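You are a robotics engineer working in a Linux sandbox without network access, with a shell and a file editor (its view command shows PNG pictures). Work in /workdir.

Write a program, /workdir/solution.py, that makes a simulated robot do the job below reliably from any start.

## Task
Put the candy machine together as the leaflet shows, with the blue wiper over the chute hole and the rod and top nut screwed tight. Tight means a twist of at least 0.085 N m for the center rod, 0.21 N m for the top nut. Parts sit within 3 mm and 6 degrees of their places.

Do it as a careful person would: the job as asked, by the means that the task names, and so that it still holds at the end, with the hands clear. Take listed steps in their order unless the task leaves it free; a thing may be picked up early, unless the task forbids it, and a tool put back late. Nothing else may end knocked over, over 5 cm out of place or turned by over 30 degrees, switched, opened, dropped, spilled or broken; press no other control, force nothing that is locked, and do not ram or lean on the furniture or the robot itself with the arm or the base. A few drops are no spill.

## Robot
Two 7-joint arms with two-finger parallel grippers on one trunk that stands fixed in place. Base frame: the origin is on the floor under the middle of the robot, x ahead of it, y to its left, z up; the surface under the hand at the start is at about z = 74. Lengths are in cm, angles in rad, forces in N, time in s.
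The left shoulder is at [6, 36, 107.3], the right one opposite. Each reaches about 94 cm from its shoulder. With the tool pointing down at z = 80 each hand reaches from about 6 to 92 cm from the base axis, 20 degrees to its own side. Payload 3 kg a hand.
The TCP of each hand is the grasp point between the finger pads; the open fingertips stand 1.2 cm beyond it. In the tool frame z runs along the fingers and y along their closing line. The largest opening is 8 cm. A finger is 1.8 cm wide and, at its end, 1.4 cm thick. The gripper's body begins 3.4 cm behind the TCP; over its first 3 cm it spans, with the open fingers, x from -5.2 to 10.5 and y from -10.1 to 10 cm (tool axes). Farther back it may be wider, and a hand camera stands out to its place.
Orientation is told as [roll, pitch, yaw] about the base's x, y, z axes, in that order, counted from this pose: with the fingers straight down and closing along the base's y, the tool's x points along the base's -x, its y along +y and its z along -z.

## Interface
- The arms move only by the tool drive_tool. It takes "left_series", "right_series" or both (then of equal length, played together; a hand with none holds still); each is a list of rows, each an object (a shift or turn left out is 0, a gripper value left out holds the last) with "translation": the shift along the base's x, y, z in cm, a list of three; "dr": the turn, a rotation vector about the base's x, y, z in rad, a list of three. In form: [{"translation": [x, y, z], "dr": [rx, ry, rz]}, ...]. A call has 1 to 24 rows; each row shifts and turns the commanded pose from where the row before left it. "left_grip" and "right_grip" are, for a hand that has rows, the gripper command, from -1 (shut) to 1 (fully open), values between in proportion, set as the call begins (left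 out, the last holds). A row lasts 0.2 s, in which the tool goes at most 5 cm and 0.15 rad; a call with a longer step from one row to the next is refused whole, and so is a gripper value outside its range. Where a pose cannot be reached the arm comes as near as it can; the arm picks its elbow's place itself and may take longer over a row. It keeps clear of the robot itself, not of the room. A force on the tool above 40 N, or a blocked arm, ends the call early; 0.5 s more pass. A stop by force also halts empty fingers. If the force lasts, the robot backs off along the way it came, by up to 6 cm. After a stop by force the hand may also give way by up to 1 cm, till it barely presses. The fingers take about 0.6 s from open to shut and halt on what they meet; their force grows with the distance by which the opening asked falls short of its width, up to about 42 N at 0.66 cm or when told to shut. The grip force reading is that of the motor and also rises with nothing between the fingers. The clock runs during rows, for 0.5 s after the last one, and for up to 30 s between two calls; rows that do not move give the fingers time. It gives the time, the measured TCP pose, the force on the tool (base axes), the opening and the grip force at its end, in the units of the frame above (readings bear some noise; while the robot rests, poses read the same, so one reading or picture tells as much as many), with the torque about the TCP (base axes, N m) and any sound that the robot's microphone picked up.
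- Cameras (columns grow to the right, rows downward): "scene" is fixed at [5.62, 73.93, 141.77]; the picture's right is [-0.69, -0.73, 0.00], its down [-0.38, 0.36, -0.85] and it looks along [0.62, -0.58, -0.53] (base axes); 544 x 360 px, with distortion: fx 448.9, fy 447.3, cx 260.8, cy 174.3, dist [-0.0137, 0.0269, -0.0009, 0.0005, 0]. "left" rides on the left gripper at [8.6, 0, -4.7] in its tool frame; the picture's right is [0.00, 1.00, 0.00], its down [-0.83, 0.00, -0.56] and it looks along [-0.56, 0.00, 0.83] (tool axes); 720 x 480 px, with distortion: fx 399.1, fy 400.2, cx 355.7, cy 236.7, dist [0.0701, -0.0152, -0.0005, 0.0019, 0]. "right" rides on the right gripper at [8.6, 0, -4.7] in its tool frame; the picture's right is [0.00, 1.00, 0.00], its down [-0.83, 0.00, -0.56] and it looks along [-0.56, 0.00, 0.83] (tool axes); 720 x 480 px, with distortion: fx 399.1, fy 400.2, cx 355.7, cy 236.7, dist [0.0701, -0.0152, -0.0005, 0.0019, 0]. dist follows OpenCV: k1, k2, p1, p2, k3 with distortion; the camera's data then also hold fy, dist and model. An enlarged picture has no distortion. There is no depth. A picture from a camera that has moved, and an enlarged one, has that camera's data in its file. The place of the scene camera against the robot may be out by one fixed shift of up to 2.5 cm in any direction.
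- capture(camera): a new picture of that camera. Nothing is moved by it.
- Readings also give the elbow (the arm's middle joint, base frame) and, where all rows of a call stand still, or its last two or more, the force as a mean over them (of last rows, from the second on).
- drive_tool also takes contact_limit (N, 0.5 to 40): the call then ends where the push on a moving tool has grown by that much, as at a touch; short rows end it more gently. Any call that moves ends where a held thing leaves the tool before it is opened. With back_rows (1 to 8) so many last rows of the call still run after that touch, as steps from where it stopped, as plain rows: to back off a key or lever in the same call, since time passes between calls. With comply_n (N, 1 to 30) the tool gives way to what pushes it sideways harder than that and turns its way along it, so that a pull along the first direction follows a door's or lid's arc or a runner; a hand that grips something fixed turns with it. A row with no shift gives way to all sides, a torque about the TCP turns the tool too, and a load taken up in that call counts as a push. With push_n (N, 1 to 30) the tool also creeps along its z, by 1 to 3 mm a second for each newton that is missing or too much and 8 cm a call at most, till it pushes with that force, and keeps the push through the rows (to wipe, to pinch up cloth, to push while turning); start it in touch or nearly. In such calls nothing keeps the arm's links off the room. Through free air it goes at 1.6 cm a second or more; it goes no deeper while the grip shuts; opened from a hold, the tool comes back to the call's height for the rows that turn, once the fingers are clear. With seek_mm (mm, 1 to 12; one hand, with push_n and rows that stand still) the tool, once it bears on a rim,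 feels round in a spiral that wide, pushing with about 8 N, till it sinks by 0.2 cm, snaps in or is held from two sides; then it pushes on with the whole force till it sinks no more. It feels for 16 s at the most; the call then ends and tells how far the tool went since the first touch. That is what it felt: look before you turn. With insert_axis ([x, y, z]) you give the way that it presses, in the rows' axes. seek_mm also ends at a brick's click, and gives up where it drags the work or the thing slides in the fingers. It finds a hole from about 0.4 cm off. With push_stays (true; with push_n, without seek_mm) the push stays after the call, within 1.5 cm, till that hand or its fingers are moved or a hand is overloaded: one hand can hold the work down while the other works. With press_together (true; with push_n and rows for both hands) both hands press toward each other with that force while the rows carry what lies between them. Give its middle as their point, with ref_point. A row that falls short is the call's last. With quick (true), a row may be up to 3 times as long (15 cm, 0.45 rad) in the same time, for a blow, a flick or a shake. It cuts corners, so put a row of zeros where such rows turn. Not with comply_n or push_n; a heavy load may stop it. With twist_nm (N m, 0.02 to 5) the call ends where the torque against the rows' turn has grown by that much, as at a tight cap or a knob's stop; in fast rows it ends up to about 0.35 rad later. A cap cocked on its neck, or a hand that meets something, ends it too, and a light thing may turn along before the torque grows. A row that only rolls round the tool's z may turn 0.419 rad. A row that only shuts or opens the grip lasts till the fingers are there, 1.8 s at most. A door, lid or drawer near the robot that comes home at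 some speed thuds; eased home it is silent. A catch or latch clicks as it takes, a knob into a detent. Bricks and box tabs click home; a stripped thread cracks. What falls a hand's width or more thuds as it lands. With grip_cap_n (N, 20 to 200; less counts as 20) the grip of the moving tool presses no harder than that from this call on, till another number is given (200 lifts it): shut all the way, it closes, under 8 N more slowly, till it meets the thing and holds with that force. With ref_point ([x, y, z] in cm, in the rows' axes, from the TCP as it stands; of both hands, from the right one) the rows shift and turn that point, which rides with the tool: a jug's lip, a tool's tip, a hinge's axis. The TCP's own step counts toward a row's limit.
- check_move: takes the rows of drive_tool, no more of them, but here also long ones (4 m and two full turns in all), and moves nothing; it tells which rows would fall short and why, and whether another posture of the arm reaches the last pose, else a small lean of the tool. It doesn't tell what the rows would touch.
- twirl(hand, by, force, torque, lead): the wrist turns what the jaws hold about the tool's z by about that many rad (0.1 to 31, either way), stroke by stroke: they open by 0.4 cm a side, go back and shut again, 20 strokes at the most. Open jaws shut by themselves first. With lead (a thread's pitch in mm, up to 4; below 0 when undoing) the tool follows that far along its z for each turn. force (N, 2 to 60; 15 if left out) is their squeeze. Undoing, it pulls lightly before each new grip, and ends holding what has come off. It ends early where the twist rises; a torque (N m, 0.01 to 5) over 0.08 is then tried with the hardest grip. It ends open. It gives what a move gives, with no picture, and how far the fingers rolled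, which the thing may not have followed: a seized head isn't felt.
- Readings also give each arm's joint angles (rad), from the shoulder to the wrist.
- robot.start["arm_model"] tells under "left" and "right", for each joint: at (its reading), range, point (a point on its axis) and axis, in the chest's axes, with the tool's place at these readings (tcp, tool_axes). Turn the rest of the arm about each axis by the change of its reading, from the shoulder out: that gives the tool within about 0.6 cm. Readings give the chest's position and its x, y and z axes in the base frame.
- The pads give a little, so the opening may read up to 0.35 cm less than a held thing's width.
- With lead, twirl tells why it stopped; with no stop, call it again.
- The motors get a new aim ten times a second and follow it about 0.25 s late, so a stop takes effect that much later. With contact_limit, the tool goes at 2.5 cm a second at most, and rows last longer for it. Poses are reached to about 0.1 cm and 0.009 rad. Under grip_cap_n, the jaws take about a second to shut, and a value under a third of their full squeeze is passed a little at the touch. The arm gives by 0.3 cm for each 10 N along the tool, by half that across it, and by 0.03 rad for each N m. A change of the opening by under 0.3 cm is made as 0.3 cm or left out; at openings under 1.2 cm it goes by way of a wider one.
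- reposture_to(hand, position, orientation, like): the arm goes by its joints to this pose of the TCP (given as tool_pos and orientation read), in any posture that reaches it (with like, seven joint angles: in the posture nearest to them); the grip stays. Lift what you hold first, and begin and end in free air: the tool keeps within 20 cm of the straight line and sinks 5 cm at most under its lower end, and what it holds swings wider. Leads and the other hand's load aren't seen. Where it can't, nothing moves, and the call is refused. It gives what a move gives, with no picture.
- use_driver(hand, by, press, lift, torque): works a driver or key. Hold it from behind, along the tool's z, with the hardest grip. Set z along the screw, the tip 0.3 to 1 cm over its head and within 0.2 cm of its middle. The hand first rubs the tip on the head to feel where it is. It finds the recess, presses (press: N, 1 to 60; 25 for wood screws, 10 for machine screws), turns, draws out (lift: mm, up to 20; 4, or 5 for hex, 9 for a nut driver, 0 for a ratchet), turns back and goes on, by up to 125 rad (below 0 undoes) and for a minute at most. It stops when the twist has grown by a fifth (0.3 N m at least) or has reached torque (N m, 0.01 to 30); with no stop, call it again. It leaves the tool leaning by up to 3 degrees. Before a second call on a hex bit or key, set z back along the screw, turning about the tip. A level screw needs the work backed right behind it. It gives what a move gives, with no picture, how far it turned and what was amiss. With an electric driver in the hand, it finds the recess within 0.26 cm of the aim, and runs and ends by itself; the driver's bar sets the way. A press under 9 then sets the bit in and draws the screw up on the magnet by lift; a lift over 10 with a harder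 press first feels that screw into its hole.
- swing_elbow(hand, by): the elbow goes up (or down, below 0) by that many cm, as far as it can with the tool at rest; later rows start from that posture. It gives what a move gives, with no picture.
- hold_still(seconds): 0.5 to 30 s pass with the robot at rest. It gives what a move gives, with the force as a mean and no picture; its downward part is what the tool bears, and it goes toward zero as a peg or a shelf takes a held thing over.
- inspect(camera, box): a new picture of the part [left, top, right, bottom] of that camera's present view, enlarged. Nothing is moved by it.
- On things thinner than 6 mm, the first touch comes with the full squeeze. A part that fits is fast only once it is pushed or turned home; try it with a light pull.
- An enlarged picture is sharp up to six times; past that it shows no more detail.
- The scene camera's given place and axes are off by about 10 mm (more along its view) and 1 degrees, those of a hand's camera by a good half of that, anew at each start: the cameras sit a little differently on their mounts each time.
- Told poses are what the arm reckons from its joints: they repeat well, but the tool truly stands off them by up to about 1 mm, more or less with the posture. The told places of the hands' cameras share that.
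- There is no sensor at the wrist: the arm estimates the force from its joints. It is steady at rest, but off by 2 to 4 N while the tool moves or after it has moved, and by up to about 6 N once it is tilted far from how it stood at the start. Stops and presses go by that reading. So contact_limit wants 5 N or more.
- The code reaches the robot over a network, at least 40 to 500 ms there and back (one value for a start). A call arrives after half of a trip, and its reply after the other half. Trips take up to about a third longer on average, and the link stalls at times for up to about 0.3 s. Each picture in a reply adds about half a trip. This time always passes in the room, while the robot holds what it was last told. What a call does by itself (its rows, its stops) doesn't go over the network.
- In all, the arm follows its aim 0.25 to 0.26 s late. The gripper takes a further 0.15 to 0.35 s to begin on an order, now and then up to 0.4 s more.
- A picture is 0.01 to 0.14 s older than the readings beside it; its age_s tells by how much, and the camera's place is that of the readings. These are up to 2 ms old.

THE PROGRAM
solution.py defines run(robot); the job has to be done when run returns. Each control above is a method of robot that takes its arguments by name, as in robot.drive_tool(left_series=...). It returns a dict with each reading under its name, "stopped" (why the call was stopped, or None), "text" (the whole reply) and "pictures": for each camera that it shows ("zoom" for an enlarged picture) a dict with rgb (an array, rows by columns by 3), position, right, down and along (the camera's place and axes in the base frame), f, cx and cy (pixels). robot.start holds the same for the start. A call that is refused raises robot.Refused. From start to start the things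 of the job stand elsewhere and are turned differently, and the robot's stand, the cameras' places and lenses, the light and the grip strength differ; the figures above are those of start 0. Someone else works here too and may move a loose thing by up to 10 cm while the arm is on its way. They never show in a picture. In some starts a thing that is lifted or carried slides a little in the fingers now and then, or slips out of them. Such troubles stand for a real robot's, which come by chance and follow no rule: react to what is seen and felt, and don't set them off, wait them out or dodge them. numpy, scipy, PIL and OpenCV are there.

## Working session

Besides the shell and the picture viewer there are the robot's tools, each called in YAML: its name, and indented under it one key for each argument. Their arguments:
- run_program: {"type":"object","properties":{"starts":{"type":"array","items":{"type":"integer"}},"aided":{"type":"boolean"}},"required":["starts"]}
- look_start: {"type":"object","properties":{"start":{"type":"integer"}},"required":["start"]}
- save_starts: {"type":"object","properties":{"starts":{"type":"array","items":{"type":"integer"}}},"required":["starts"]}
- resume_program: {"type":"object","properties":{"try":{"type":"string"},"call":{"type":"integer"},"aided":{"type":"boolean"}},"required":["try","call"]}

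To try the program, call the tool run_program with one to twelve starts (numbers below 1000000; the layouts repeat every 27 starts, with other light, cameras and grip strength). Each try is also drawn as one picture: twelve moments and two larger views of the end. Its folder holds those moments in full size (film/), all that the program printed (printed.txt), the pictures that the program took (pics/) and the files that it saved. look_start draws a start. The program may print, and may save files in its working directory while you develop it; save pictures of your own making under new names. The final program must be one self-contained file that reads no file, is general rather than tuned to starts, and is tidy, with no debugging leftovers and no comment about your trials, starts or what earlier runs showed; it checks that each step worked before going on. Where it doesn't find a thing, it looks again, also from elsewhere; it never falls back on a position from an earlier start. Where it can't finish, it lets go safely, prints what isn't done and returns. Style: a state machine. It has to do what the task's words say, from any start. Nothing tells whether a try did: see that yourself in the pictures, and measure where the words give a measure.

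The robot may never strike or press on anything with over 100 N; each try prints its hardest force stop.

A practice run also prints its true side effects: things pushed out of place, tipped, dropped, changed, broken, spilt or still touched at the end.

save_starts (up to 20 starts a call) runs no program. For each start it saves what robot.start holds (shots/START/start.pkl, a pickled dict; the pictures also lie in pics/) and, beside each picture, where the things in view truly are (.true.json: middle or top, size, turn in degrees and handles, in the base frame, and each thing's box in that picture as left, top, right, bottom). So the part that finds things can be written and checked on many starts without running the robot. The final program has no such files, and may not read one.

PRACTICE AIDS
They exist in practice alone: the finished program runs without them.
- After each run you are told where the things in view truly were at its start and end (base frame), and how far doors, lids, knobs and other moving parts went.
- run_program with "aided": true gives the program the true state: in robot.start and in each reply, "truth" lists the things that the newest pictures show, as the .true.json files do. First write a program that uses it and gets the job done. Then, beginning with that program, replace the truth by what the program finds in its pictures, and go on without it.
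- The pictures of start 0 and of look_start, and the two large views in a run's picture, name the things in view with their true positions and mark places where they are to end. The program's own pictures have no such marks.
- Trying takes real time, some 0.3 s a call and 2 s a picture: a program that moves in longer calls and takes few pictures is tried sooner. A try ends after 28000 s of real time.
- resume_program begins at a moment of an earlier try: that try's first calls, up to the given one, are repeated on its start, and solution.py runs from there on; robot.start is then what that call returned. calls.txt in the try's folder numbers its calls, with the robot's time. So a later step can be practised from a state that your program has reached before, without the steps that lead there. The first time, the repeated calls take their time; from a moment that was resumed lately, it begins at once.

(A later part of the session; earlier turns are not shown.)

```bash
cd /workdir; cat src/h_crew.py src/i_work.py
```

```text
# ---------------------------------------------------------------- moving and looking about

TABLE_GUESS = 74.0
PLAINEST = ('globe', 'lid', 'dish', 'wheel', 'wiper', 'gear', 'rod', 'nut')


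class Crew:
    """Both hands in the room: takes them from place to place and lets them look."""

    def __init__(self, robot):
        self.robot = robot
        self.hands = [Hand(robot, 'left'), Hand(robot, 'right')]
        self.room = Room()
        self.overview = []

    def other(self, hand):
        return self.hands[hand is self.hands[0]]

    def empty_first(self):
        return sorted(self.hands, key=lambda hand: hand.load is not None)

    def home(self, hand, yaw=rad(25)):
        return tool_pose(hand.shoulder + [HOME_REACH, -2 * hand.outward, 8], -hand.outward * yaw, 0.1)

    def park(self, hand):
        if norm((hand.pose - self.home(hand))[:3, 3]) > 1 and not self.go(hand, self.home(hand)):
            raise NoWay(f'no way leads the {hand.side} hand home')

    def go(self, hand, target):
        """Takes a hand to a pose by a free way; tells whether there was one."""
        corners = [target] if self.room.machine is None else plan_route(hand, self.room.with_hand(self.other(hand)), target)
        if corners is None or not hand.can_follow(corners):
            return False
        stopped = hand.follow(corners)
        if stopped:
            raise Trouble(f'the {hand.side} hand was stopped on its way: {stopped}')
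        if hand.elbow_swing() > rad(20) and hand.posture(target)[1] > 0.5:
            hand.raise_elbow()
            hand.move(target)
        return True

    def go_to_best(self, options):
        """Goes to the first of the planned tool poses that can be reached, with the other hand out of the way."""
        for option in options[:12]:
            self.park(self.other(option.hand))
            if self.go(option.hand, option.tool):
                return option
        raise NoWay('no way leads to the next place')

    def face(self, point, distance, slant, unlike=(), part=None):
        """Brings a camera to look at a point, and gives its hand."""
        return self.go_to_best(plan_views(self.hands, self.room, point, distance, slant, unlike, part)).hand

    def look_at_machine(self, hand, point, size):
        """An enlarged view round a point of the machine's frame, with the parts and the load that may hide it."""
        load = [(hand.load.shape, hand.held_pose())] if hand.load else []
        return hand.look(apply(self.room.machine, point), size, self.room.screens()[1:] + load)

    def put_machine(self, T):
        self.room.put_machine(levelled(T))
        if not self.overview:
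            self.room.put_table(T)

    def find_machine(self):
        """Looks for the base where it last stood, then all round."""
        known = self.room.machine
        if known is not None and self.measure_machine(known):
            return
        for yaw, hand in itertools.product(rad([25, -15, 60, -50]), self.hands):
            if self.go(hand, self.home(hand, yaw)):
                if any(self.measure_machine(guess) for guess in machine_guesses(hand.look(), TABLE_GUESS)):
                    return
        raise Trouble('the base is nowhere to be seen')

    def measure_machine(self, guess):
        """Looks closely at what may be the base; tells whether it was."""
        room, known = self.room, self.room.machine
        if known is None:
            self.put_machine(guess)
        hand = self.face(apply(guess, [2, 0, 6]), 42, rad(30))
        places = machine_guesses(hand.look(), TABLE_GUESS)
        places += [pose(place[:3, 3], guess[:3, :3]) for place in places]
        fits, views = [], []
        for place in [*places, guess] if known is None else [guess, *places]:
            self.put_machine(place)
            views.append(self.look_at_machine(hand, [2, 0, 6], 24))
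            fits.append(search(MACHINE, place, views[-1:], (2, 2, 2 if known is None else 0.3, 0.02, 0.02, 0.2), 8000, grain=1.5))
            if fits[-1].support > 0.55:
                break
        fit, view = max(zip(fits, views), key=lambda pair: pair[0].support)
        if fit.support > 0.35:
            self.put_machine(fit.pose)
            hand = self.face(apply(fit.pose, [2, 0, 7]), 34 if room.part('rod').placed else 24, rad(30), [view.eye])
            fit = refine(MACHINE, room.machine, [view, self.look_at_machine(hand, [2, 0, 7], 20)], (0.5, 0.3, 0.15, 0.08),
                         (2, 2, 2, 0.002, 0.002, 0.2))
        if fit.support > 0.42:
            self.put_machine(fit.pose)
        elif known is None:
            room.machine = None
        else:
            self.put_machine(known)
        return fit.support > 0.42

    def wide_view(self, point, unlike=()):
        return self.face(point, 38, rad(20), unlike).look(screens=self.room.screens()[:1])

    def sweep(self, sides=(38, 15, -15, -38), ahead=3.0):
        """Wide views of the table at these places beside the machine."""
        return [self.wide_view(apply(self.room.frame, [ahead, side, 0])) for side in sides]

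    def survey(self):
        """Finds the leaflet, the table's bounds and, as far as they show, the parts."""
        room = self.room
        views = self.sweep()
        fit = search(leaflet_shape(), room.frame @ pose([-10.5, 0, 0]), views, (2, 15, 0.1, 0.002, 0.002, 0.1), 8000,
                     grain=2.5, axes=room.frame[:3, :3])
        if fit.support > 0.45:
            room.put_leaflet(levelled(shifted(fit.pose, (room.table - fit.pose[2, 3]) * UP)), LEAFLET_HALF + 0.3)
        room.bounds = table_bounds(room, views)
        self.overview = views
        self.find_parts(room.parts, views)
        if room.part('rod').pose is not None:
            room.extras = [drum(room.part('rod').pose, 0.4, 0, 1.5)]

    def close_views(self, part, point, margin=3.5):
        """Enlarged views of a place from two sides."""
        views = []
        for _ in range(2):
            hand = self.face(point, 22 + part.size(), rad(30), [view.eye for view in views], part)
            views.append(hand.look(point, part.size() + margin, self.room.screens(part)))
        return views

    def find_near(self, part, sighting, fallen):
        """Looks closely at a sighting; tells whether it was the part."""
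        middle = np.minimum(sighting.point, [np.inf, np.inf, self.room.table + BOARD_Z + part.shape.middle[2]])
        try:
            views = self.close_views(part, middle, 3.5 + np.ptp(sighting.patch.marks, 0)[2])
        except NoWay:
            return False
        return part.note(recognise(self.room, part, sighting, views, fallen))

    def find_part(self, part, wide_views, fallen=False):
        found = sightings(self.room, wide_views, part, part.patch)
        if fallen and part.lying:
            found = sorted(found + sightings(self.room, wide_views, part, part.lying), key=lambda each: -each.score)
        return any(self.find_near(part, sighting, fallen) for sighting in found)

    def find_parts(self, parts, wide_views, fallen=False):
        """Looks for parts, the plainest first, and gives those that were not found."""
        return [part for part in sorted(parts, key=lambda part: PLAINEST.index(part.name))
                if not self.find_part(part, wide_views, fallen)]

    def find_at_seat(self, part):
        middle = apply(self.room.machine @ part.seat, part.shape.middle + 1.5 * UP)
        return part.note(recognise_at_seat(self.room, part, self.close_views(part, middle, 7)))

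    def views_round(self, point):
        first = self.wide_view(point)
        return [first, self.wide_view(point, [first.eye])]

    def find_again(self, part):
        """Looks for a part where it was, then round there, then all over the table, then from other places.

        Other parts that are seen to have left their places are looked for along with it.
        """
        room, missing = self.room, [part]
        rounds = [self.sweep, lambda: self.sweep((-45, -25, 0, 25, 45), -12)]
        if part.pose is not None:
            if norm((part.pose - room.machine @ part.seat)[:2, 3]) < 9 and self.find_at_seat(part):
                return
            last = Sighting(0.0, part.mark(), part.patch)
            rounds.insert(0, lambda: self.views_round(last.point * [1, 1, 0] + room.table * UP))
        for number, look_round in enumerate(rounds):
            views = look_round()
            strayed = [other for other in room.parts if other is not part and has_strayed(room, views, other)]
            for other in strayed:
                other.pose = None
            missing = self.find_parts(missing + strayed, views, fallen=True)
            if number == 0 and part in missing and part.pose is not None and self.find_near(part, last, fallen=True):
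                missing.remove(part)
            if not missing:
                return
        if part in missing:
            raise Trouble(f'the {part.name} is nowhere to be seen')


# ---------------------------------------------------------------- handling the parts

TOUCH = 7.0
TWIST_DOUBT = 0.05
TWIST_SPARE = 0.15
SPARE_TRAVEL = 0.3


class Worker(Crew):
    """Picks parts up, fits them and screws them down."""

    def reach_round(self, part, grasps):
        """Brings open fingers round a part by the best grasp that can be reached, and gives that grasp."""
        if not grasps:
            raise Trouble(f'no grasp suits the {part.name}')
        for hand in self.hands:
            if any(grasp.hand is hand for grasp in grasps[:12]):
                hand.set_width(opening_for(part.grip_now()))
        grasp = self.go_to_best([grasp._replace(tool=backed_off(grasp.tool)) for grasp in grasps])
        hand, tool = grasp.hand, backed_off(grasp.tool, -STANDOFF)
        view = hand.look(part.middle(), part.size() + 2, self.room.screens(part))
        fit = refine(part.shape, part.pose, [view], spread=(0.1, 0.1, 0.05, 0.02, 0.02, 0.05))
        if fit.support < 0.5:
            raise Trouble(f'the {part.name} is no longer where it was')
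        tool[:3, 3] = apply(fit.pose @ inverse(part.pose), tool[:3, 3])
        part.pose = fit.pose
        if hand.glide(tool, np.zeros(3), contact_limit=TOUCH) and norm((hand.measured - tool)[:3, 3]) > 0.5:
            raise Trouble(f'the hand touched something on its way to the {part.name}')
        return grasp

    def clasp(self, hand, part, grip):
        hand.set_width(0, grip_cap_n=grip.force)
        if abs(hand.width - grip.width + 0.1) > 0.4:
            raise Trouble(f'the fingers missed the {part.name}')

    def pick(self, part, grasps):
        hand = self.reach_round(part, grasps).hand
        self.clasp(hand, part, part.grip_now())
        hand.take(part, part.pose)
        self.lift_clear(hand)
        self.sight_load(hand)
        return hand

    def lift_clear(self, hand):
        """Lifts the load off the table, or off the post if it is round that."""
        part = hand.load
        if self.room.over_well(hand.held_pose()):
            hand.shift(max(self.room.table + part.stops[0] - hand.held_pose()[2, 3], 0) * UP, 0.5, contact_limit=15)
        else:
            hand.shift((2.5 if part.name == 'rod' else 1.5) * UP, 0.3, contact_limit=15)
            ends = np.array([shifted(backed_off(hand.pose, 3), UP), shifted(hand.pose, 4 * UP)])
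            margins = np.minimum(self.room.clearance(ends, hand.points()), hand.ease(ends)).clip(max=1.5)
            hand.move(ends[margins.argmax()], 1.0)

    def sight_load(self, hand):
        """Finds how the part sits in the fingers, and tells how far it has slid; only a clear picture counts for that."""
        part, held, axes = hand.load, hand.held_pose(), hand.measured[:3, :3]
        views = [hand.look(apply(held, part.shape.middle), part.size() + 1.5, self.room.screens())]
        fit = refine(part.shape, held, views, (0.12, 0.08, 0.05), (0.1, 0.04, 0.1, 0.005, 0.01, 0.015), axes)
        fit = unless_better(fit, search(part.shape, held, views, (0.4, 0.04, 0.4, 0.02, 0.15, 0.05), 1500, grain=0.5, axes=axes))
        if fit.support < 0.7:
            fit = unless_better(fit, search(part.shape, held, views, (1.2, 0.2, 1.2, 0.3, 0.5, 0.2), 12000, grain=0.7, axes=axes))
        if fit.support < 0.45:
            raise Trouble(f'the {part.name} is not in the fingers as it should be')
        hand.hold = inverse(hand.measured) @ fit.pose
        return norm(apply(fit.pose, part.points()) - apply(held, part.points()), axis=1).max()

    def sight_machine(self, hand, part):
        """Measures the machine anew round a part's close fit from where the hand is, so that the camera's errors cancel."""
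        room = self.room
        views = [self.look_at_machine(hand, [2, 0, 7], 20),
                 self.look_at_machine(hand, [part.seat[0, 3], 0, part.gate - 0.7], 2 * part.shape.radius + 3)]
        shapes = [MACHINE, FITTED_ROD if part.gate > POST_Z else MACHINE]
        rough = search(MACHINE, room.machine, views[:1], (1.5, 1.5, 0.05, 0.002, 0.002, 0.15), 4000)
        fit = reduce(unless_better, (refine(shapes, T, views, (0.3, 0.15, 0.08, 0.05), (0.3, 0.3, 0.1, 0.002, 0.002, 0.02))
                                     for T in (room.machine, pose(rough.pose[:3, 3], room.machine[:3, :3]), rough.pose)))
        if fit.support < 0.4:
            raise Trouble('the base is no longer where it was')
        room.put_machine(levelled(fit.pose, part.gate))

    def tool_over(self, hand, seat, height):
        """The tool's pose with its load at a height over a seat; beside the post it comes in along the fingers."""
        part = hand.load
        upright = height if part.on_post() else min(height, part.gate + 0.3)
        tool = hand.tool_for(self.room.machine @ lift(upright - seat[2, 3]) @ seat)
        return backed_off(tool, (height - upright) / max(-tool[2, 2], 0.5))

    def carry(self, hand):
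        """Takes the load over its seat, and gives the seat as turned for that."""
        return self.go_to_best([seating._replace(tool=self.tool_over(hand, seating.detail, hand.load.stops[0]))
                                for seating in plan_seatings(hand, self.room)]).detail

    def aim(self, hand, seat, height):
        """Holds the load at a height over its seat and measures both."""
        if hand.move(self.tool_over(hand, seat, height), 0.5, contact_limit=TOUCH):
            raise Trouble(f'the {hand.load.name} touched something over its seat')
        self.sight_load(hand)
        self.sight_machine(hand, hand.load)

    def lower(self, hand, seat):
        """Lowers the load into its seat, or onto its thread; tells whether it got there."""
        part = hand.load
        end = seat[2, 3] + (part.thread.length if part.thread else 0)

        def gap():
            return hand.held_pose()[2, 3] - self.room.table - end

        stopped = hand.glide(self.tool_over(hand, seat, part.gate + 0.3), hand.hold[:3, 3], contact_limit=TOUCH)
        if stopped and gap() > part.gate - end + 0.4:
            return False
        stopped = stopped or hand.shift(-min(0.7, gap() - 0.1) * UP, 0.1, contact_limit=TOUCH)
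        for _ in range(3):
            if not stopped and gap() > 0.4:
                stopped = hand.shift(-(gap() - 0.2) * UP, 0.3, contact_limit=TOUCH)
            if not stopped:
                hand.shift(-(gap() + 0.6) * UP, 0.05, contact_limit=TOUCH)
            slid = gap() > 0.2 and self.sight_load(hand) > 0.25
            before = gap()
            if before < 0.2 or slid:
                break
            hand.feel_in()
            stopped = None
            if gap() > before - 0.15:
                break
        return gap() < 0.2

    def let_go(self, hand):
        hand.release()
        hand.set_width(min(hand.width + RELEASE, WIDEST))
        hand.back_off(STANDOFF)

    def pass_over(self, giver, meetings):
        """Hands a load that is held from below to the other hand, and gives that hand."""
        taker, part = self.other(giver), giver.load
        taker.set_width(opening_for(part.grip))
        self.park(giver)
        meeting = self.go_to_best(meetings)
        planned = meeting.tool @ giver.hold
        self.sight_load(giver)
        tool = giver.held_pose() @ inverse(planned) @ meeting.detail
        if not self.go(taker, backed_off(tool)) or taker.glide(tool, np.zeros(3), contact_limit=TOUCH):
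            raise Trouble(f'the {taker.side} hand did not get round the {part.name}')
        self.clasp(taker, part, part.grip)
        place = giver.held_pose()
        self.let_go(giver)
        taker.take(part, place)
        self.sight_load(taker)
        return taker

    def set_down(self, hand):
        """Puts the load on a free spot of the table."""
        part = hand.load
        rests = plan_rests(hand, self.room, plain_spots(self.room, self.overview, part.shape.radius + 1.5))
        self.go_to_best([rest._replace(tool=shifted(rest.tool, 3 * UP)) for rest in rests])
        hand.shift(-2.6 * UP, 0.4, contact_limit=TOUCH) or hand.shift(-2.2 * UP, 0.1, contact_limit=TOUCH)
        self.let_go(hand)

    def stroke(self, hand, part, path, squeeze, **options):
        """Grips a part, turns it along a path and lets go. Gives the twist that letting go took off the wrist."""
        self.clasp(hand, part, part.grip._replace(force=squeeze))
        hand.drive(path[1:], **options)
        wound, held = hand.torque[2], hand.width > part.grip.width - 0.5
        hand.set_width(part.grip.width + 1.0)
        if not held or norm((hand.measured - path[0])[:3, 3]) > 0.4:
            raise Trouble(f'the {part.name} has moved between the fingers')
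        return wound - hand.torque[2]

    def screw(self, part):
        """Turns a part down its thread stroke by stroke, and gives the hand.

        Near the seat, short strokes try the twist that it bears. The pads slip before
        the thread strips or the base turns, so the squeeze grows only as it has to.
        """
        plan = self.reach_round(part, plan_strokes(self.hands, self.room, part))
        hand, start, thread = plan.hand, plan.hand.pose, part.thread
        angles = STROKE_STEP * np.arange(plan.detail + 1)
        level = np.array([pose(start[:3, 3], turn(-angle * UP) @ start[:3, :3]) for angle in angles])
        travel = np.clip(self.room.seat_error(part)[1], 0, thread.length)
        lead, turned, squeeze, twists = THREAD_PITCH / (2 * np.pi), 0.0, thread.squeeze, []
        while not part.tight and turned * lead < travel + SPARE_TRAVEL:
            sunk = np.minimum((turned + angles) * lead, travel)
            self.stroke(hand, part, shifted(level, -sunk[:, None] * UP), squeeze, twist_nm=thread.twist + TWIST_SPARE)
            steps = norm(turn_of(level @ inverse(hand.pose)), axis=1).argmin()
            path = shifted(level, -sunk[steps] * UP)
            hand.drive(path[steps::-1])
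            turned += max(angles[steps], 1.5)
            if turned * lead > travel - 0.05 or steps < plan.detail:
                twists = sorted(twists + [self.stroke(hand, part, path[k:k + 2], squeeze) for k in range(4)])
                hand.drive(path[3::-1])
                seated = twists[-2] > 2.3 * TWIST_DOUBT
                part.tight = seated and twists[-1] > thread.twist + TWIST_DOUBT
                squeeze += 5 if seated else 1.5
        hand.back_off(STANDOFF)
        part.pose = shifted(part.pose, -travel * UP)
        return hand

    def sight_seated(self, hand, part):
        """Measures where a part has ended in the machine."""
        self.sight_machine(hand, part)
        views = [hand.look(part.middle(), part.size() + 2, self.room.screens(part))]
        fit = unless_better(refine(part.shape, part.pose, views, spread=(0.2, 0.2, 0.3, 0.05, 0.05, 0.1)),
                            search(part.shape, part.pose, views, (0.3, 0.3, 0.6, 0.05, 0.05, 0.1), grain=0.6), 0.03)
        if fit.support < 0.45:
            raise Trouble(f'the {part.name} is not seen in its seat')
        part.pose = fit.pose

    def withdraw(self, hand):
        """Takes a hand away from whatever it was at, with its load if it still has one."""
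        hand.pose = hand.measured
        if any(hand.elbow_sticks_out([hand.pose])):
            hand.raise_elbow()
        if hand.load:
            hand.set_width(0)
            self.lift_clear(hand)
        elif (self.room.machine is not None
              and self.room.with_hand(self.other(hand)).clearance(hand.pose[None], hand.points())[0] < AMPLE):
            hand.set_width(min(hand.width + 1.5, WIDEST))
            hand.back_off(STANDOFF, contact_limit=2 * TOUCH)
```

```bash
cd /workdir; cat src/j_job.py; cat exp/inject2.py
```

```text
# ---------------------------------------------------------------- the job

TRIES = 6


class State(Enum):
    PREPARE = auto()
    SURVEY = auto()
    CHOOSE = auto()
    LOCATE = auto()
    FIND = auto()
    BRING_OUT = auto()
    PASS_OVER = auto()
    SET_DOWN = auto()
    PICK = auto()
    FIT = auto()
    SCREW = auto()
    CHECK = auto()
    RECOVER = auto()
    FINISH = auto()
    END = auto()


class Job:
    """The state machine. Each state is a method that does one step, checks it and gives the next state."""

    def __init__(self, robot):
        self.robot = robot
        self.worker = Worker(robot)
        self.room = self.worker.room
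        self.part = self.hand = None
        self.failures = Counter()

    def run(self, state=State.PREPARE):
        while state is not State.END:
            try:
                state = getattr(self, state.name.lower())()
            except (Trouble, self.robot.Refused) as trouble:
                print(f'{state.name.lower()}: {trouble}')
                self.failures[self.part] += 1
                state = State.RECOVER if self.failures[self.part] <= TRIES else State.FINISH

    def prepare(self):
        worker = self.worker
        for hand in worker.hands:
            hand.move(shifted(hand.pose, max(worker.home(hand)[2, 3] - 2 - hand.pose[2, 3], 0) * UP))
            hand.move(worker.home(hand))
            if hand.calibrate() < 0.5:
                raise Trouble(f'the {hand.side} camera does not show its fingers')
        return State.SURVEY

    def survey(self):
        self.worker.find_machine()
        self.worker.survey()
        return State.CHOOSE

    def shut_in(self, part):
        """Whether no grasp will suit a part when its turn comes."""
        return (part.pose is not None and self.failures[part] < 2
                and not plan_grasps(self.worker.hands, self.room.before(part), part))

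    def can_fit(self):
        """Whether the part that is held can go to its seat as it is."""
        return self.room.due(self.part) and bool(plan_seatings(self.hand, self.room))

    def choose(self):
        waiting = [part for part in self.room.parts if not part.done()]
        if not waiting:
            return State.FINISH
        part = self.part = waiting[0]
        if part.pose is None:
            return State.FIND
        if part.placed:
            return State.SCREW
        if part.name == 'globe':
            for later in filter(self.shut_in, waiting[1:]):
                self.part = later
                return State.BRING_OUT
        return State.PICK

    def locate(self):
        self.worker.find_machine()
        return State.FIND

    def find(self):
        self.worker.find_again(self.part)
        self.room.judge(self.part)
        return State.CHOOSE

    def bring_out(self):
        """Gets a part out of a place or a pose from which it cannot go straight to its seat."""
        worker, part = self.worker, self.part
        from_below = part.grip_now() is part.under
        self.hand = worker.pick(part, plan_any_grasps(worker.hands, self.room, part))
        return State.PASS_OVER if from_below else State.SET_DOWN

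    def pass_over(self):
        meetings = plan_meetings(self.hand, self.worker.other(self.hand), self.room)
        if meetings:
            self.hand = self.worker.pass_over(self.hand, meetings)
        return State.FIT if self.can_fit() else State.SET_DOWN

    def set_down(self):
        self.worker.set_down(self.hand)
        return State.LOCATE

    def pick(self):
        grasps = plan_grasps(self.worker.hands, self.room, self.part)
        if not grasps:
            return State.BRING_OUT
        self.hand = self.worker.pick(self.part, grasps)
        return State.FIT

    def fit(self):
        worker, hand, part = self.worker, self.hand, self.part
        seat = worker.carry(hand)
        for height in part.stops:
            worker.aim(hand, seat, height)
        if not worker.lower(hand, seat):
            raise Trouble(f'the {part.name} does not go down into its seat')
        worker.let_go(hand)
        return State.CHECK

    def screw(self):
        self.hand = self.worker.screw(self.part)
        if not self.part.tight:
            raise Trouble(f'the {self.part.name} does not get tight')
        return State.CHECK

    def check(self):
        part, tight = self.part, self.part.tight
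        self.worker.sight_seated(self.hand, part)
        self.room.judge(part)
        if not part.placed or tight and not part.tight:
            aside, above, angle = self.room.seat_error(part)
            raise Trouble(f'the {part.name} is {aside:.2f} cm beside its seat, {above:.2f} cm above it '
                          f'and {np.degrees(angle):.0f} degrees off')
        return State.CHOOSE

    def recover(self):
        """Backs off and takes up the step anew. A load gets one more try, and is then put down."""
        worker, part = self.worker, self.part
        for hand in worker.empty_first():
            worker.withdraw(hand)
        if part is None:
            return State.SURVEY if all(hand.mount is not NOMINAL_MOUNT for hand in worker.hands) else State.PREPARE
        self.hand = next((hand for hand in worker.hands if hand.load), None)
        if self.hand:
            if self.failures[part] % 2 == 0:
                return State.SET_DOWN
            return State.FIT if self.can_fit() else State.PASS_OVER if self.hand.hold[2, 2] > -0.3 else State.SET_DOWN
        part.placed = False
        if part.pose is not None:
            self.room.let_fall(part)
        return State.LOCATE

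    def finish(self):
        """Puts down what is still held, takes the hands away and tells what is not done."""
        worker = self.worker
        for step in (worker.withdraw, lambda hand: hand.load and worker.set_down(hand), worker.park):
            for hand in worker.empty_first():
                try:
                    step(hand)
                except (Trouble, self.robot.Refused) as trouble:
                    print(f'finish: {trouble}')
        for part in self.room.parts:
            if not part.done():
                print(f'not done: the {part.name} is not {"screwed tight" if part.placed else "in its place"}')
        return State.END


def run(robot):
    Job(robot).run()
_drive2=Hand.drive; _todo={}; _rng=[None]; _watch=[None,None]
_TN=dict(gear='drive gear',wheel='portion wheel',wiper='wiper',rod='center rod',globe='globe',lid='globe lid',nut='top nut',dish='catch dish')
PLAN=lambda rng:{str(n):('near' if rng.random()<0.65 else 'far') for n in rng.choice(list(_TN),4,replace=False)}
def drive(self,path,**k):
    if _rng[0] is None:
        s=self.robot.start; _rng[0]=np.random.default_rng(int(abs(s['pictures']['left']['f']*1000+s['pictures']['right']['cx']*100)))
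        _todo.update(PLAN(_rng[0])); log('INJECT plan',_todo)
    part,room=self.load,_room[0]
    if part and _todo.get(part.name) and room.due(part) and self.side+'_grip' not in k and 'push_n' not in k:
        fast='contact_limit' not in k
        for i,T in enumerate(path):
            x,y,z=apply(inverse(room.machine),(T@self.hold)[:3,3]); d=np.hypot(x-part.seat[0,3],y)
            if _todo[part.name]=='far': p=0.15*fast*(d>14 and z>7)+0.5*(d<=14)
            else: p=(d<=14)*(0.16 if fast else 0.04 if part.name=='globe' else 0.1)*(z>part.gate+0.3)
            if _rng[0].random()<p:
                _todo[part.name]=None
                if i and _drive2(self,path[:i],**k): return 'stopped'
                self.load=None
                _drive2(self,path[i:i+4],**{self.side+'_grip':min(2*(self.width+0.5)/8-1,1)},**k)
                self.load=part; self.release(); log('INJECT drop',part.name,np.round([x,y,z],1)); _watch[:]=part.name,None
                self.rest(1.5); _seen(self.robot.capture(camera='scene'))
                raise Trouble(f'the {part.name} slipped out of the fingers (injected)')
    return _drive2(self,path,**k)
Hand.drive=drive
def _seen(r):
    T=r.get('truth') or []
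    for t in T['things'] if isinstance(T,dict) else T:
        if _watch[0] and t['name']==_TN[_watch[0]]:
            s=f"{apply(inverse(_room[0].machine),t['centre']).round(1)} tilt {t.get('tilt')}"
            if _watch[1] is None: log('INJECT truth',_watch[0],s,t['centre'],'view',_n[0]+1)
            _watch[1]=s
    return r
def picture(self,box=None):
    if box is None: return _seen(self.robot.capture(camera=self.side))['pictures'][self.side]
    return _seen(self.robot.inspect(camera=self.side,box=[int(e) for e in box]))['pictures']['zoom']
Hand.picture=picture
```

```bash
cd /workdir; cat src/d_hand.py
```

```text
# ---------------------------------------------------------------- the hands

DOWN = np.diag([-1.0, 1.0, -1.0])
CAMERA_SLANT = rad(34.25)
NOMINAL_MOUNT = pose([8.56, 0, -4.69], turn([0, -CAMERA_SLANT, 0]) @ turn(UP * np.pi / 2))
PICTURE = np.array([720, 480])
WIDEST = 8.0
UPPER_ARM, FOREARM, FOREARM_KINK = 32.65, 39.27, rad(12.1)
WRIST_BACK, WRIST_ASIDE, WRIST_RANGE = 20.7, 8.8, rad(162)
ELBOW_ROOM = 3.5
HOME_REACH = 53.0


def tool_pose(position, yaw=0.0, pitch=0.0):
    """The fingers point down; pitch leans the wrist away from the camera's side."""
    return pose(position, turn(UP * yaw) @ turn([0, pitch, 0]) @ DOWN)


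def lean_and_yaw(T):
    """A tool's orientation as a turn about the upright, then a lean about a level axis."""
    lean = turn_onto(-UP, T[:3, 2])
    return turn_of(lean), bearing(-(lean.T @ T[:3, 0]))


def find_pads(first, second):
    """About where the pads are, from what is darker in either of two views, each given with its opening."""
    shifts = np.random.default_rng(0).normal(size=(6000, 1, 3)) * [0.7, 0.7, 1.1] @ NOMINAL_MOUNT[:3, :3].T
    face = np.array([(0.88, y, z) for y in (0.15, 0.5, 0.85) for z in np.arange(-0.4, 1, 0.15)])
    beside = np.r_[face[:10] + [0, 0.95, 0], [(0.72, y, z) for y in (0.1, 0.3, 0.5, 0.7, 0.9) for z in (1.25, 1.45)]]
    for jitter in (0.2, 0.1, 0.05, 0.0):
        scores = 0.0
        for (width, view), (_, other), side in ((*pair, side) for pair in ((first, second), (second, first)) for side in (-1, 1)):
            darker = np.clip((other.blurred(1)[0] - view.blurred(1)[0]).mean(-1) / 0.4, 0, 1)
            for points, sign in ((face, 1), (beside, -1)):
                pixels = view.project((points + [0, width / 2, 0]) * [1, side, 1] + shifts).astype(np.float32)
                scores += sign * cv2.remap(darker - 0.5 * (sign > 0) * view.filled, pixels, None, cv2.INTER_LINEAR).sum(1)
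        best = shifts[np.argsort(-scores)[:30]]
        shifts = np.repeat(best, 60, 0) + jitter * np.random.default_rng(0).normal(size=(1800, 1, 3))
    return pose(best[0, 0])


class Trouble(Exception):
    """A step did not work out."""


class NoWay(Trouble):
    """No way leads to a place; nothing has been disturbed."""


class Hand:
    """One arm with its gripper and its camera. load is the part it holds, at pose hold in the tool frame."""

    def __init__(self, robot, side):
        self.robot, self.side = robot, side
        start = robot.start
        self.chest, self.model = start['chest position'], start['arm_model'][side]
        self.shoulder = np.add(self.chest, self.model['point'][0])
        self.outward = 1 if side == 'left' else -1
        self.middle_yaw = -self.outward * rad(45)
        self.mount = NOMINAL_MOUNT
        self.load = self.hold = self.clasped = None
        self.lens = {key: start['pictures'][side][key] for key in ('f', 'cx', 'cy')}
        self.note(start)
        self.pose = self.measured

    def note(self, reply):
        side = self.side
        rotation = Rotation.from_euler('xyz', reply[side + '_orientation']).as_matrix()
        self.measured = pose(reply[side + '_tool_pos'], rotation @ DOWN)
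        self.width = reply[side + '_width']
        self.force = np.array(reply[side + '_force'])
        self.torque = np.array(reply[side + '_wrist_torque'])
        self.joints = np.array(reply[side + '_joint angles'])
        self.elbow = np.array(reply[side + '_elbow'])
        self.reply = reply
        return reply

    def take(self, part, place):
        self.load, self.hold, self.clasped = part, inverse(self.measured) @ place, self.width
        part.pose, part.placed = None, False

    def release(self):
        part, self.load = self.load, None
        part.pose = self.held_pose()
        return part

    def held_pose(self):
        return self.measured @ self.hold

    def tool_for(self, place):
        return place @ inverse(self.hold)

    def points(self):
        """Points of the hand and its load in the tool frame."""
        return np.concatenate([HAND_BODY, finger_points(self.width)] + ([apply(self.hold, self.load.points())] if self.load else []))

    def own_move(self, control, **options):
        """Runs a control that chooses the tool's way by itself."""
        reply = self.note(getattr(self.robot, control)(hand=self.side, **options))
        self.pose = self.measured
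        return reply

    def rows(self, path):
        """The rows for a path, in the steps that the robot resolves, and the pose at which they end."""
        rows, at = [], self.pose
        for T in path:
            shift, vector = np.round((T - at)[:3, 3], 2), np.round(turn_of(T @ inverse(at)), 4)
            rows.append({'translation': shift.tolist(), 'dr': vector.tolist()})
            at = pose(at[:3, 3] + shift, turn(vector) @ at[:3, :3])
        return rows, at

    def drive(self, path, **options):
        """Goes through the poses, a row each. Tells why it was stopped, if it was."""
        for first in range(0, len(path), 24):
            rows, end = self.rows(path[first:first + 24])
            reply = self.note(self.robot.drive_tool(**{self.side + '_series': rows}, **options))
            short = norm((self.measured - end)[:3, 3]) > 0.7 or norm(turn_of(self.measured @ inverse(end))) > 0.05
            stopped = reply['stopped'] or short and 'it fell short'
            self.pose = self.measured if stopped else end
            if self.load and self.width < self.clasped - 0.5:
                raise Trouble(f'the {self.release().name} slipped out of the fingers')
            if stopped:
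                return stopped
        return None

    def posture(self, poses):
        """With the elbow up: reach to spare, the wrist's bend, and its turn from the middle of its range."""
        z = poses[..., :3, 2]
        flange = poses[..., :3, 3] - WRIST_BACK * z - self.shoulder
        forearm = unit(flange)
        for _ in range(3):
            ahead = forearm + 0.35 * unit(flange)
            outward = unit(ahead - dot(ahead, z)[..., None] * z)
            wrist = flange - WRIST_ASIDE * outward
            reach = norm(wrist, axis=-1)
            cosine = (FOREARM ** 2 + reach ** 2 - UPPER_ARM ** 2) / (2 * FOREARM * reach)
            dip = np.arccos(np.clip(cosine, -1, 1)) - np.arcsin(wrist[..., 2] / reach) + FOREARM_KINK
            forearm = np.cos(dip)[..., None] * unit(wrist * [1, 1, 0]) - np.sin(dip)[..., None] * UP
        bend = np.arctan2(dot(forearm, outward), dot(forearm, z))
        yaw = np.arctan2(dot(outward, -poses[..., :3, 1]), dot(outward, -poses[..., :3, 0]))
        return UPPER_ARM + FOREARM - reach, bend, wrap(yaw - self.middle_yaw)

    def ease(self, poses):
        """How far inside the arm's limits the poses lie, in about cm."""
        spare, bend, yaw = self.posture(poses)
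        return np.min([spare, 1.6 + 4 * bend, 12 * (WRIST_RANGE - abs(yaw))], 0)

    def way(self, start, end, step=4.0, turn_step=0.13):
        """Poses on a straight line, turning the way round that the wrist allows."""
        (lean0, yaw0), (lean1, yaw1) = lean_and_yaw(start), lean_and_yaw(end)
        swing = wrap(bearing(end[:3, 3] - self.shoulder) - bearing(start[:3, 3] - self.shoulder))
        yaw = self.posture(end)[2] - self.posture(start)[2] + swing
        yaw += wrap(yaw1 - yaw0 - yaw)
        shift = end[:3, 3] - start[:3, 3]
        count = int(np.ceil(max(norm(shift) / step, np.hypot(abs(yaw), 1.3 * norm(lean1 - lean0)) / turn_step, 0.5)))
        return [pose(start[:3, 3] + share * shift,
                     turn(lean0 + share * (lean1 - lean0)) @ turn(UP * (yaw0 + share * yaw)) @ DOWN)
                for share in np.arange(1, count + 1) / count]

    def move(self, target, step=4.0, **options):
        return self.drive(self.way(self.pose, target, step), **options)

    def shift(self, by, step=4.0, **options):
        return self.move(pose(by) @ self.pose, step, **options)

    def glide(self, target, point, **options):
        """Goes to a target in ever shorter legs, making up for how far friction holds a point of the tool aside."""
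        approach = unit(target[:3, 3] - self.pose[:3, 3])
        distance = norm(target[:3, 3] - self.pose[:3, 3])
        offset = np.zeros(3)
        for left, step in ((1.5, 0.5), (0.8, 0.25), (0.35, 0.15), (0.0, 0.12)):
            if left < distance:
                aim = shifted(target, -left * approach)
                stopped = self.move(shifted(aim, offset), step, **options)
                if stopped:
                    return stopped
                offset += 0.8 * (apply(aim, point) - apply(self.measured, point)) * [1, 1, 0]
        return None

    def back_off(self, distance, **options):
        return self.move(self.pose @ lift(-distance), 1.0, **options)

    def feel_in(self):
        """Presses lightly down and feels round for the way in."""
        self.drive([self.pose] * 2, push_n=8, seek_mm=3, insert_axis=[0, 0, -1])
        self.pose = self.measured

    def set_width(self, width, **options):
        command = float(np.clip(2 * width / WIDEST - 1, -1, 1))
        self.drive([self.pose], **{self.side + '_grip': command}, **options)

    def rest(self, seconds=0.5):
        self.note(self.robot.hold_still(seconds=seconds))

    def picture(self, box=None):
        if box is None:
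            return self.robot.capture(camera=self.side)['pictures'][self.side]
        return self.robot.inspect(camera=self.side, box=[int(edge) for edge in box])['pictures']['zoom']

    def box_round(self, point, size):
        """The part of the picture that shows about size cm round a point of the tool frame."""
        x, y, z = apply(inverse(self.mount), point)
        f = self.lens['f'] / max(z, 1.0)
        half = np.clip(f * size / 2, 40, 240) * PICTURE / PICTURE[1]
        centre = np.clip([self.lens['cx'] + f * x, self.lens['cy'] + f * y], half, PICTURE - half)
        return np.r_[centre - half, centre + half]

    def look(self, point=None, size=None, screens=()):
        """A view of everything, or an enlarged one of about size cm round a point."""
        self.rest()
        box = None if point is None else self.box_round(apply(inverse(self.measured), point), size)
        return View(self.picture(box), self.measured @ self.mount, [(fingers_shape(self.width), self.measured), *screens])

    def can_follow(self, corners):
        """Asks the robot whether the tool can go through these poses."""
        path = [T for a, b in itertools.pairwise([self.pose, *corners]) for T in self.way(a, b, 20, 0.5)]
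        return 'fall short' not in self.robot.check_move(**{self.side + '_series': self.rows(path[:24])[0]})['text']

    def follow(self, corners):
        """Goes by way of the corners, and halts to put the elbow up wherever that is about to stick out."""
        path, least = [], 0
        for a, b in itertools.pairwise([self.pose, *corners]):
            if not np.allclose(a, b):
                path += self.way(a, b) + [b]
        while path:
            count = max(least, [*self.elbow_sticks_out(path), True].index(True))
            stopped = self.drive(path[:count])
            path, least = path[count:], 2
            if stopped:
                return stopped
            if path:
                self.raise_elbow()
        return None

    def links(self, joints):
        """The places and axes of the arm's joints, and the TCP, at these angles."""
        T, places, axes = pose(self.chest), [], []
        for place, axis, angle in zip(np.array(self.model['point']), unit(np.array(self.model['axis'])), joints - self.model['at']):
            places.append(apply(T, place))
            axes.append(T[:3, :3] @ axis)
            T = T @ pose(place, turn(axis * angle)) @ pose(-place)
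        return np.array(places), np.array(axes), apply(T, self.model['tcp'])

    def elbow_sticks_out(self, path):
        """For each pose of a path, whether the elbow will stand out sideways, where the room is not known.

        The arm follows its tool with the least motion of its joints, so the elbow drifts.
        """
        joints = self.joints
        places, axes, tcp = self.links(joints)
        for a, b in itertools.pairwise([self.pose, *path]):
            jacobian = np.c_[np.cross(axes, tcp - places), 100 * axes].T
            joints = joints + np.linalg.pinv(jacobian, 0.01) @ np.r_[(b - a)[:3, 3], 100 * turn_of(b @ inverse(a))]
            places, axes, tcp = self.links(joints)
            elbow, wrist = self.outward * (places[3:5] - self.shoulder)[:, 1]
            yield bool(elbow > max(ELBOW_ROOM, wrist / 2 + 1))

    def raise_elbow(self):
        self.own_move('swing_elbow', by=20)

    def elbow_swing(self):
        """The angle by which the elbow is off its highest place."""
        axis = unit(apply(self.measured, -WRIST_BACK * UP) - self.shoulder)
        return abs(np.arcsin(unit(np.cross(axis, self.elbow - self.shoulder)) @ UP))

    def finger_views(self, width, boxes):
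        """Views in the tool frame with the fingers at an opening, each with the opening as measured."""
        self.set_width(width)
        self.rest()
        return [(self.width, View(self.picture(box), NOMINAL_MOUNT)) for box in boxes]

    def calibrate(self):
        """Finds how the camera sits on the hand from the finger pads in its pictures; tells how well they fit."""
        rough = find_pads(*self.finger_views(WIDEST, [None]), *self.finger_views(1.2, [None]))
        self.mount, seen = inverse(rough) @ NOMINAL_MOUNT, []
        for width, middles, size in ((1.2, [0], 3.4), (4, [0], 4.8), (WIDEST, [-4.4, 4.4], 3.4)):
            seen += self.finger_views(width, [self.box_round([0.5, y, 0], size) for y in middles])
        fit = refine([pads_shape(width) for width, _ in seen], rough, [view for _, view in seen],
                     (0.25, 0.15, 0.1, 0.06, 0.04, 0.02, 0.02), (2, 2, 2, 0.02, 0.02, 0.02))
        self.mount = inverse(fit.pose) @ NOMINAL_MOUNT
        return fit.support
```

```bash
cd /workdir; cat src/c_vision.py; cat tools/resume.sh; cat exp/full.py
```

```text
# ---------------------------------------------------------------- fitting shapes to pictures

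Fit = namedtuple('Fit', 'pose support')
Sight = namedtuple('Sight', 'points tangents')


class View:
    """A picture without distortion, its camera's pose, and what may stand in the way."""
    DIRECTIONS = 8

    def __init__(self, picture, camera, screens=()):
        rgb = picture['rgb']
        self.filled = np.ones(rgb.shape[:2], np.float32)
        self.f, self.centre = picture['f'], np.array([picture['cx'], picture['cy']])
        if 'dist' in picture:
            lens = np.array([[self.f, 0, picture['cx']], [0, picture['fy'], picture['cy']], [0, 0, 1]])
            ideal = lens.copy()
            ideal[1, 1] = self.f
            rgb, self.filled = (cv2.undistort(layer, lens, np.array(picture['dist']), None, ideal)
                                for layer in (rgb, self.filled))
        self.rgb = rgb
        self.size = np.array(rgb.shape[1::-1])
        self.camera, self.eye = camera, camera[:3, 3]
        self.screens = list(screens)
        self._blurred, self._fields = {}, {}

    def project(self, points):
        local = (points - self.eye) @ self.camera[:3, :3]
        return self.f * local[..., :2] / np.maximum(local[..., 2:], 0.5) + self.centre

    def rays(self, pixels):
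        xy = (np.asarray(pixels, float) - self.centre) / self.f
        return unit(np.concatenate([xy, np.ones_like(xy[..., :1])], -1) @ self.camera[:3, :3].T)

    def at_height(self, pixels, z):
        rays = self.rays(pixels)
        return self.eye + rays * (z - self.eye[2]) / np.minimum(rays[..., 2:], -1e-3)

    def scale(self, point):
        """Pixels per cm at a point."""
        return self.f / max((point - self.eye) @ self.camera[:3, 2], 2.0)

    def contains(self, pixels, margin=4):
        return ((pixels > margin) & (pixels < self.size - 1 - margin)).all(-1)

    def free(self, hulls=()):
        """1 where the picture shows the room; 0 on the fingers, on the hulls and beyond its border."""
        free = (self.filled > 0.99).astype(np.float32)
        fingers = [apply(place, corners) for shape, place in self.screens[:1] for corners in shape.blocks]
        for corners in [*fingers, *hulls]:
            cv2.fillConvexPoly(free, cv2.convexHull(self.project(corners).astype(np.int32)), 0)
        return cv2.erode(free, np.ones((7, 7), np.uint8), borderValue=0)

    @cached_property
    def tones(self):
        """Redness, blueness and brightness as logarithms, against those of the wood in the picture."""
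        red, green, blue = np.moveaxis(np.log(cv2.GaussianBlur(self.rgb.astype(np.float32), (0, 0), 0.8) + 4), -1, 0)
        tones = np.stack([red - green, blue - green, green], -1)
        sample = tones[::6, ::6][self.free()[::6, ::6] > 0]
        yellowness = sample[:, 0].clip(max=0.3) - sample[:, 1]
        return tones - np.median(sample[yellowness > np.percentile(yellowness, 80) - 0.2], 0)

    def blurred(self, sigma):
        """The picture on a tone scale that favours dark areas, and its gradient noise."""
        step = max(0, round(2 * np.log2(sigma / 0.8)))
        if step not in self._blurred:
            tones = np.log(self.rgb.astype(np.float32) + 24)
            tones = cv2.GaussianBlur(tones, (0, 0), 0.8 * 2 ** (step / 2))
            noise = np.median(norm(tones[1::3, ::3][:100] - tones[::3, ::3][:100], axis=-1))
            self._blurred[step] = tones, noise + 2e-4
        return self._blurred[step]

    def edge_field(self, slack):
        """For each direction and place, how clear an edge lies within slack pixels."""
        step = max(0, round(np.log2(slack / 1.5)))
        if step not in self._fields:
            shrink = 2 ** max(0, step - 1)
            tones, noise = self.blurred(max(1.1, 0.5 * shrink))
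            gx, gy = (cv2.Sobel(tones, cv2.CV_32F, *d) / 8 for d in ((1, 0), (0, 1)))
            xx, yy, xy = (gx * gx).sum(-1), (gy * gy).sum(-1), (gx * gy).sum(-1)
            layers = []
            for a in np.arange(self.DIRECTIONS) * np.pi / self.DIRECTIONS:
                c, s = np.cos(a), np.sin(a)
                across = np.sqrt(abs(s * s * xx + c * c * yy - 2 * c * s * xy))
                along = np.sqrt(abs(c * c * xx + s * s * yy + 2 * c * s * xy))
                edge = np.maximum(across - 1.2 * along - noise, 0).astype(np.float32)
                edge = cv2.dilate(edge / (edge + 5 * noise), np.ones((shrink + 1,) * 2, np.uint8))
                edge = cv2.GaussianBlur(edge[::shrink, ::shrink], (0, 0), 1.2 if step else 0.7)
                layers.append(edge - 0.5 * cv2.blur(edge, (15, 15)))
            self._fields[step] = np.stack(layers, dtype=np.float16), shrink
        return self._fields[step]

    def sight(self, shape, T):
        """The edge points of a shape at pose T that this view should show."""
        eye = apply(inverse(T), self.eye)
        points, tangents, smooth = shape.edges(eye)
        world = apply(T, points)
        seen = self.contains(self.project(world))
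        seen &= norm(np.cross(unit(points - eye), tangents), axis=1) > 0.25
        outward = unit(points * [1, 1, 0]) * np.where(smooth, 0.06, 0.0)[:, None]
        seen[seen] = ~shape.hides((points + outward)[seen], eye, 0.12)
        for other, place in self.screens:
            into = inverse(place)
            seen[seen] = ~other.hides(apply(into, world[seen]), apply(into, self.eye), 0.05)
        return Sight(points[seen], tangents[seen])

    def edges_near(self, pixels, normals, reach):
        """Offsets and strengths of the three best edges across each point."""
        step = max(0.5, reach / 9)
        tones, noise = self.blurred(max(0.8, 0.9 * step))
        offsets = np.arange(-11, 12) * step
        tangents = normals[:, ::-1] * [1, -1]
        lines = []
        for side in (-1.5, 0, 1.5):
            at = pixels[:, None] + offsets[:, None] * normals[:, None] + side * max(step, 1) * tangents[:, None]
            lines.append(cv2.remap(tones, at.astype(np.float32), None, cv2.INTER_CUBIC, None, cv2.BORDER_REPLICATE))
        mean = sum(lines) / 3
        slope = norm(mean[:, 2:] - mean[:, :-2], axis=-1) / (2 * step)
        sideways = norm(lines[2] - lines[0], axis=-1)[:, 2:-2] / (3 * max(step, 1))
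        before, here, after = slope[:, :-2], slope[:, 1:-1], slope[:, 2:]
        peak = (here > before) & (here >= after) & (here > 1.8 * noise) & (sideways < 0.6 * here)
        place = offsets[2:-2] + step * 0.5 * (before - after) / np.minimum(before - 2 * here + after, -1e-9)
        strength = np.where(peak, here / (here + 8 * noise), 0)
        best = np.argsort(-strength, 1)[:, :3]
        return np.take_along_axis(place, best, 1), np.take_along_axis(strength, best, 1)


def picture_normals(view, points, tangents):
    pixels = view.project(points)
    return pixels, unit(view.project(points + 0.01 * tangents) - pixels)[:, ::-1] * [1, -1]


def nudged(T, steps, pivot):
    """Poses moved by steps (shift, then rotation vector) about a point of their own."""
    T = np.broadcast_to(T, steps.shape[:-1] + (4, 4))
    moved = T.copy()
    moved[..., :3, :3] = turn(steps[..., 3:]) @ T[..., :3, :3]
    moved[..., :3, 3] += steps[..., :3] + (T[..., :3, :3] - moved[..., :3, :3]) @ pivot
    return moved


def paired(shapes, views):
    """Each view with its shape; shapes is one for all views, or a list."""
    return list(zip(shapes if isinstance(shapes, list) else itertools.repeat(shapes), views))


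def support(shapes, T, views, tolerance=0.04):
    """The share of the edges that should show at this pose and do."""
    found = []
    for shape, view in paired(shapes, views):
        sight = view.sight(shape, T)
        if len(sight.points):
            pixels, normals = picture_normals(view, apply(T, sight.points), sight.tangents @ T[:3, :3].T)
            limit = max(1.0, tolerance * view.scale(apply(T, shape.middle)))
            offsets, strengths = view.edges_near(pixels, normals, 3 * limit)
            found.append((np.minimum(2.5 * strengths, 1) * np.exp(-0.5 * (offsets / limit) ** 2)).max(1))
    return float(np.concatenate(found).sum() / (sum(map(len, found)) + 8)) / shape.clarity if found else 0.0


def refine(shapes, T, views, reaches=(0.3, 0.15, 0.08), spread=(2, 2, 2, 1, 1, 1), axes=np.eye(3), anchor=None):
    """Moves a pose till its edges lie on those in the views.

    spread tells how far the shifts along the axes and the turns about them may
    plausibly stray from the anchor pose.
    """
    anchor = T if anchor is None else anchor
    stiffness = np.kron(np.eye(2), axes.T) / np.maximum(spread, 1e-4)[:, None]
    for reach in reaches:
        matches = []
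        for shape, view in paired(shapes, views):
            sight = view.sight(shape, T)
            if len(sight.points):
                pixels, normals = picture_normals(view, apply(T, sight.points), sight.tangents @ T[:3, :3].T)
                span = max(3.0, reach * view.scale(apply(T, shape.middle)))
                matches.append((view, sight.points, pixels, normals, span, *view.edges_near(pixels, normals, span)))
        for width in (0.7, 0.5, 0.35, 0.25, 0.18):
            pivot = apply(T, shape.middle)
            rows = [stiffness]
            errors = [stiffness @ np.r_[apply(anchor, shape.middle) - pivot, turn_of(anchor @ inverse(T))]]
            for view, points, pixels, normals, span, offsets, strengths in matches:
                world = apply(T, points)
                now = view.project(world)
                gaps = offsets - ((now - pixels) * normals).sum(1, keepdims=True)
                weights = strengths / (1 + (gaps / (width * span)) ** 2) ** 2
                pick = np.arange(len(gaps)), weights.argmax(1)
                weight = np.sqrt(weights[pick]) / (width * span)
                slope = np.stack([((view.project(world + 1e-3 * d) - now) * normals).sum(1) for d in np.eye(3)], 1) / 1e-3
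                rows.append(np.c_[slope, np.cross(world - pivot, slope)] * weight[:, None])
                errors.append(gaps[pick] * weight)
            step = np.linalg.lstsq(np.concatenate(rows), np.concatenate(errors), rcond=None)[0]
            T = nudged(T, step, shape.middle)
    return Fit(T, support(shapes, T, views))


def likeness(shape, poses, sights, slack):
    """A quick, blurred measure of edge support for many poses at once."""
    total, count = np.zeros(len(poses)), 8
    for view, sight in sights:
        field, shrink = view.edge_field(slack * view.scale(apply(poses[0], shape.middle)))
        keep = np.linspace(0, len(sight.points) - 1, min(len(sight.points), 130)).astype(int)
        rotations = poses[:, :3, :3].transpose(0, 2, 1)
        world = sight.points[keep] @ rotations + poses[:, None, :3, 3]
        pixels = view.project(world)
        ahead = view.project(world + 0.02 * sight.tangents[keep] @ rotations) - pixels
        layer = np.round(np.arctan2(ahead[..., 1], ahead[..., 0]) * len(field) / np.pi).astype(int) % len(field)
        u, v = np.moveaxis(np.clip(np.round(pixels / shrink), 0, np.array(field.shape[:0:-1]) - 1).astype(int), -1, 0)
        total += (field[layer, v, u] * view.contains(pixels)).sum(1, dtype=float)
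        count += len(keep)
    return total / count


def scatter(shape, guess, spread, samples, axes):
    """Poses within a spread of shifts and turns; the last turn is about the shape's own axis."""
    steps = np.random.default_rng(0).uniform(-1, 1, (samples, 6)) * spread
    steps[0] = 0
    poses = nudged(guess, steps * [1, 1, 1, 1, 1, 0] @ np.kron(np.eye(2), axes.T), shape.middle)
    poses[:, :3, :3] = poses[:, :3, :3] @ turn(steps[:, 5:] * UP)
    return poses


def search(shape, guess, views, spread, samples=2500, keep=3, grain=1.0, axes=np.eye(3)):
    """The best fit within about the given spread of a guessed pose."""
    chance = np.random.default_rng(0)
    spread = np.array(spread, float)
    poses = scatter(shape, guess, spread, samples, axes)
    sights = [(view, view.sight(shape, guess)) for view in views]
    lever = np.array([1, 1, 1] + [1 / shape.radius] * 3)
    for slack in grain * np.array([0.35, 0.2, 0.1]):
        leaders = distinct(shape, poses, likeness(shape, poses, sights, slack), 12, 1.5 * slack)
        steps = chance.normal(size=(len(leaders), 90, 6)) * np.minimum(0.6 * slack * lever, spread / 2)
        steps[:, 0] = 0
        poses = nudged(np.repeat(leaders, 90, 0), steps.reshape(-1, 6) @ np.kron(np.eye(2), axes.T), shape.middle)
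    leaders = distinct(shape, poses, likeness(shape, poses, sights, 0.08 * grain), keep, 0.25 * grain)
    reaches = grain * np.array([0.3, 0.15, 0.08])
    return best_fit(refine(shape, T, views, reaches, spread, axes) for T in leaders)


def search_among(shape, guesses, views, spread, samples=2500):
    """The best fit round the likeliest of several guesses, with the spread told along the shape's own axes."""
    def promise(guess):
        sights = [(view, view.sight(shape, guess)) for view in views]
        return likeness(shape, scatter(shape, guess, np.array(spread), 700, guess[:3, :3]), sights, 0.35).max()

    likeliest = sorted(guesses, key=promise)[-3:] if len(guesses) > 3 else guesses
    return best_fit(search(shape, guess, views, spread, samples, 2, axes=guess[:3, :3]) for guess in likeliest)


def best_fit(fits):
    return max(fits, key=lambda fit: fit.support)


def unless_better(fit, rival, margin=0.06):
    return rival if rival.support > fit.support + margin else fit


def distinct(shape, poses, scores, count, apart):
    """The best poses that differ from one another by more than apart (cm, at the rim)."""
    marks = (poses[:, :3] @ np.array([[0, 0, shape.radius], [0, 0, 0], [0, shape.height, 0], [1, 1, 1]]))
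    marks[:, :, 2] *= shape.keyed
    chosen, scores = [], scores.copy()
    while len(chosen) < count and np.isfinite(scores.max()):
        chosen.append(scores.argmax())
        scores[norm(marks - marks[chosen[-1]], axis=1).max(1) < apart] = -np.inf
    return poses[chosen]


#!/bin/bash
# resume.sh exp/X.py runs/R/sNNNN_x.state ... : solution.py that goes on from that state (the one whose hand poses match)
cd /workdir; tools/build.sh $1; shift
python - "$@" >> solution.py <<'PY'
import pickle,sys,os,zlib,base64,glob
A=[]
for f in sys.argv[1:]:
    d=os.path.dirname(f); S=pickle.load(open(f,'rb')); S['start']=pickle.load(open(d+'/start.state','rb'))
    def find(n):
        c=[d+f'/v{n:03d}.pkl']+sorted(glob.glob(f'runs/*_{d.split("_")[-1]}/v{n:03d}.pkl'))[::-1]
        return pickle.load(open(next(x for x in c if os.path.exists(x)),'rb'))
    S['views']={n:find(n) for n in S['views']}; A.append(S); print(d,'resume call',S['calls'],file=sys.stderr)
print("STATE='%s'"%base64.b64encode(zlib.compress(pickle.dumps(A))).decode())
PY
ls -la solution.py
```

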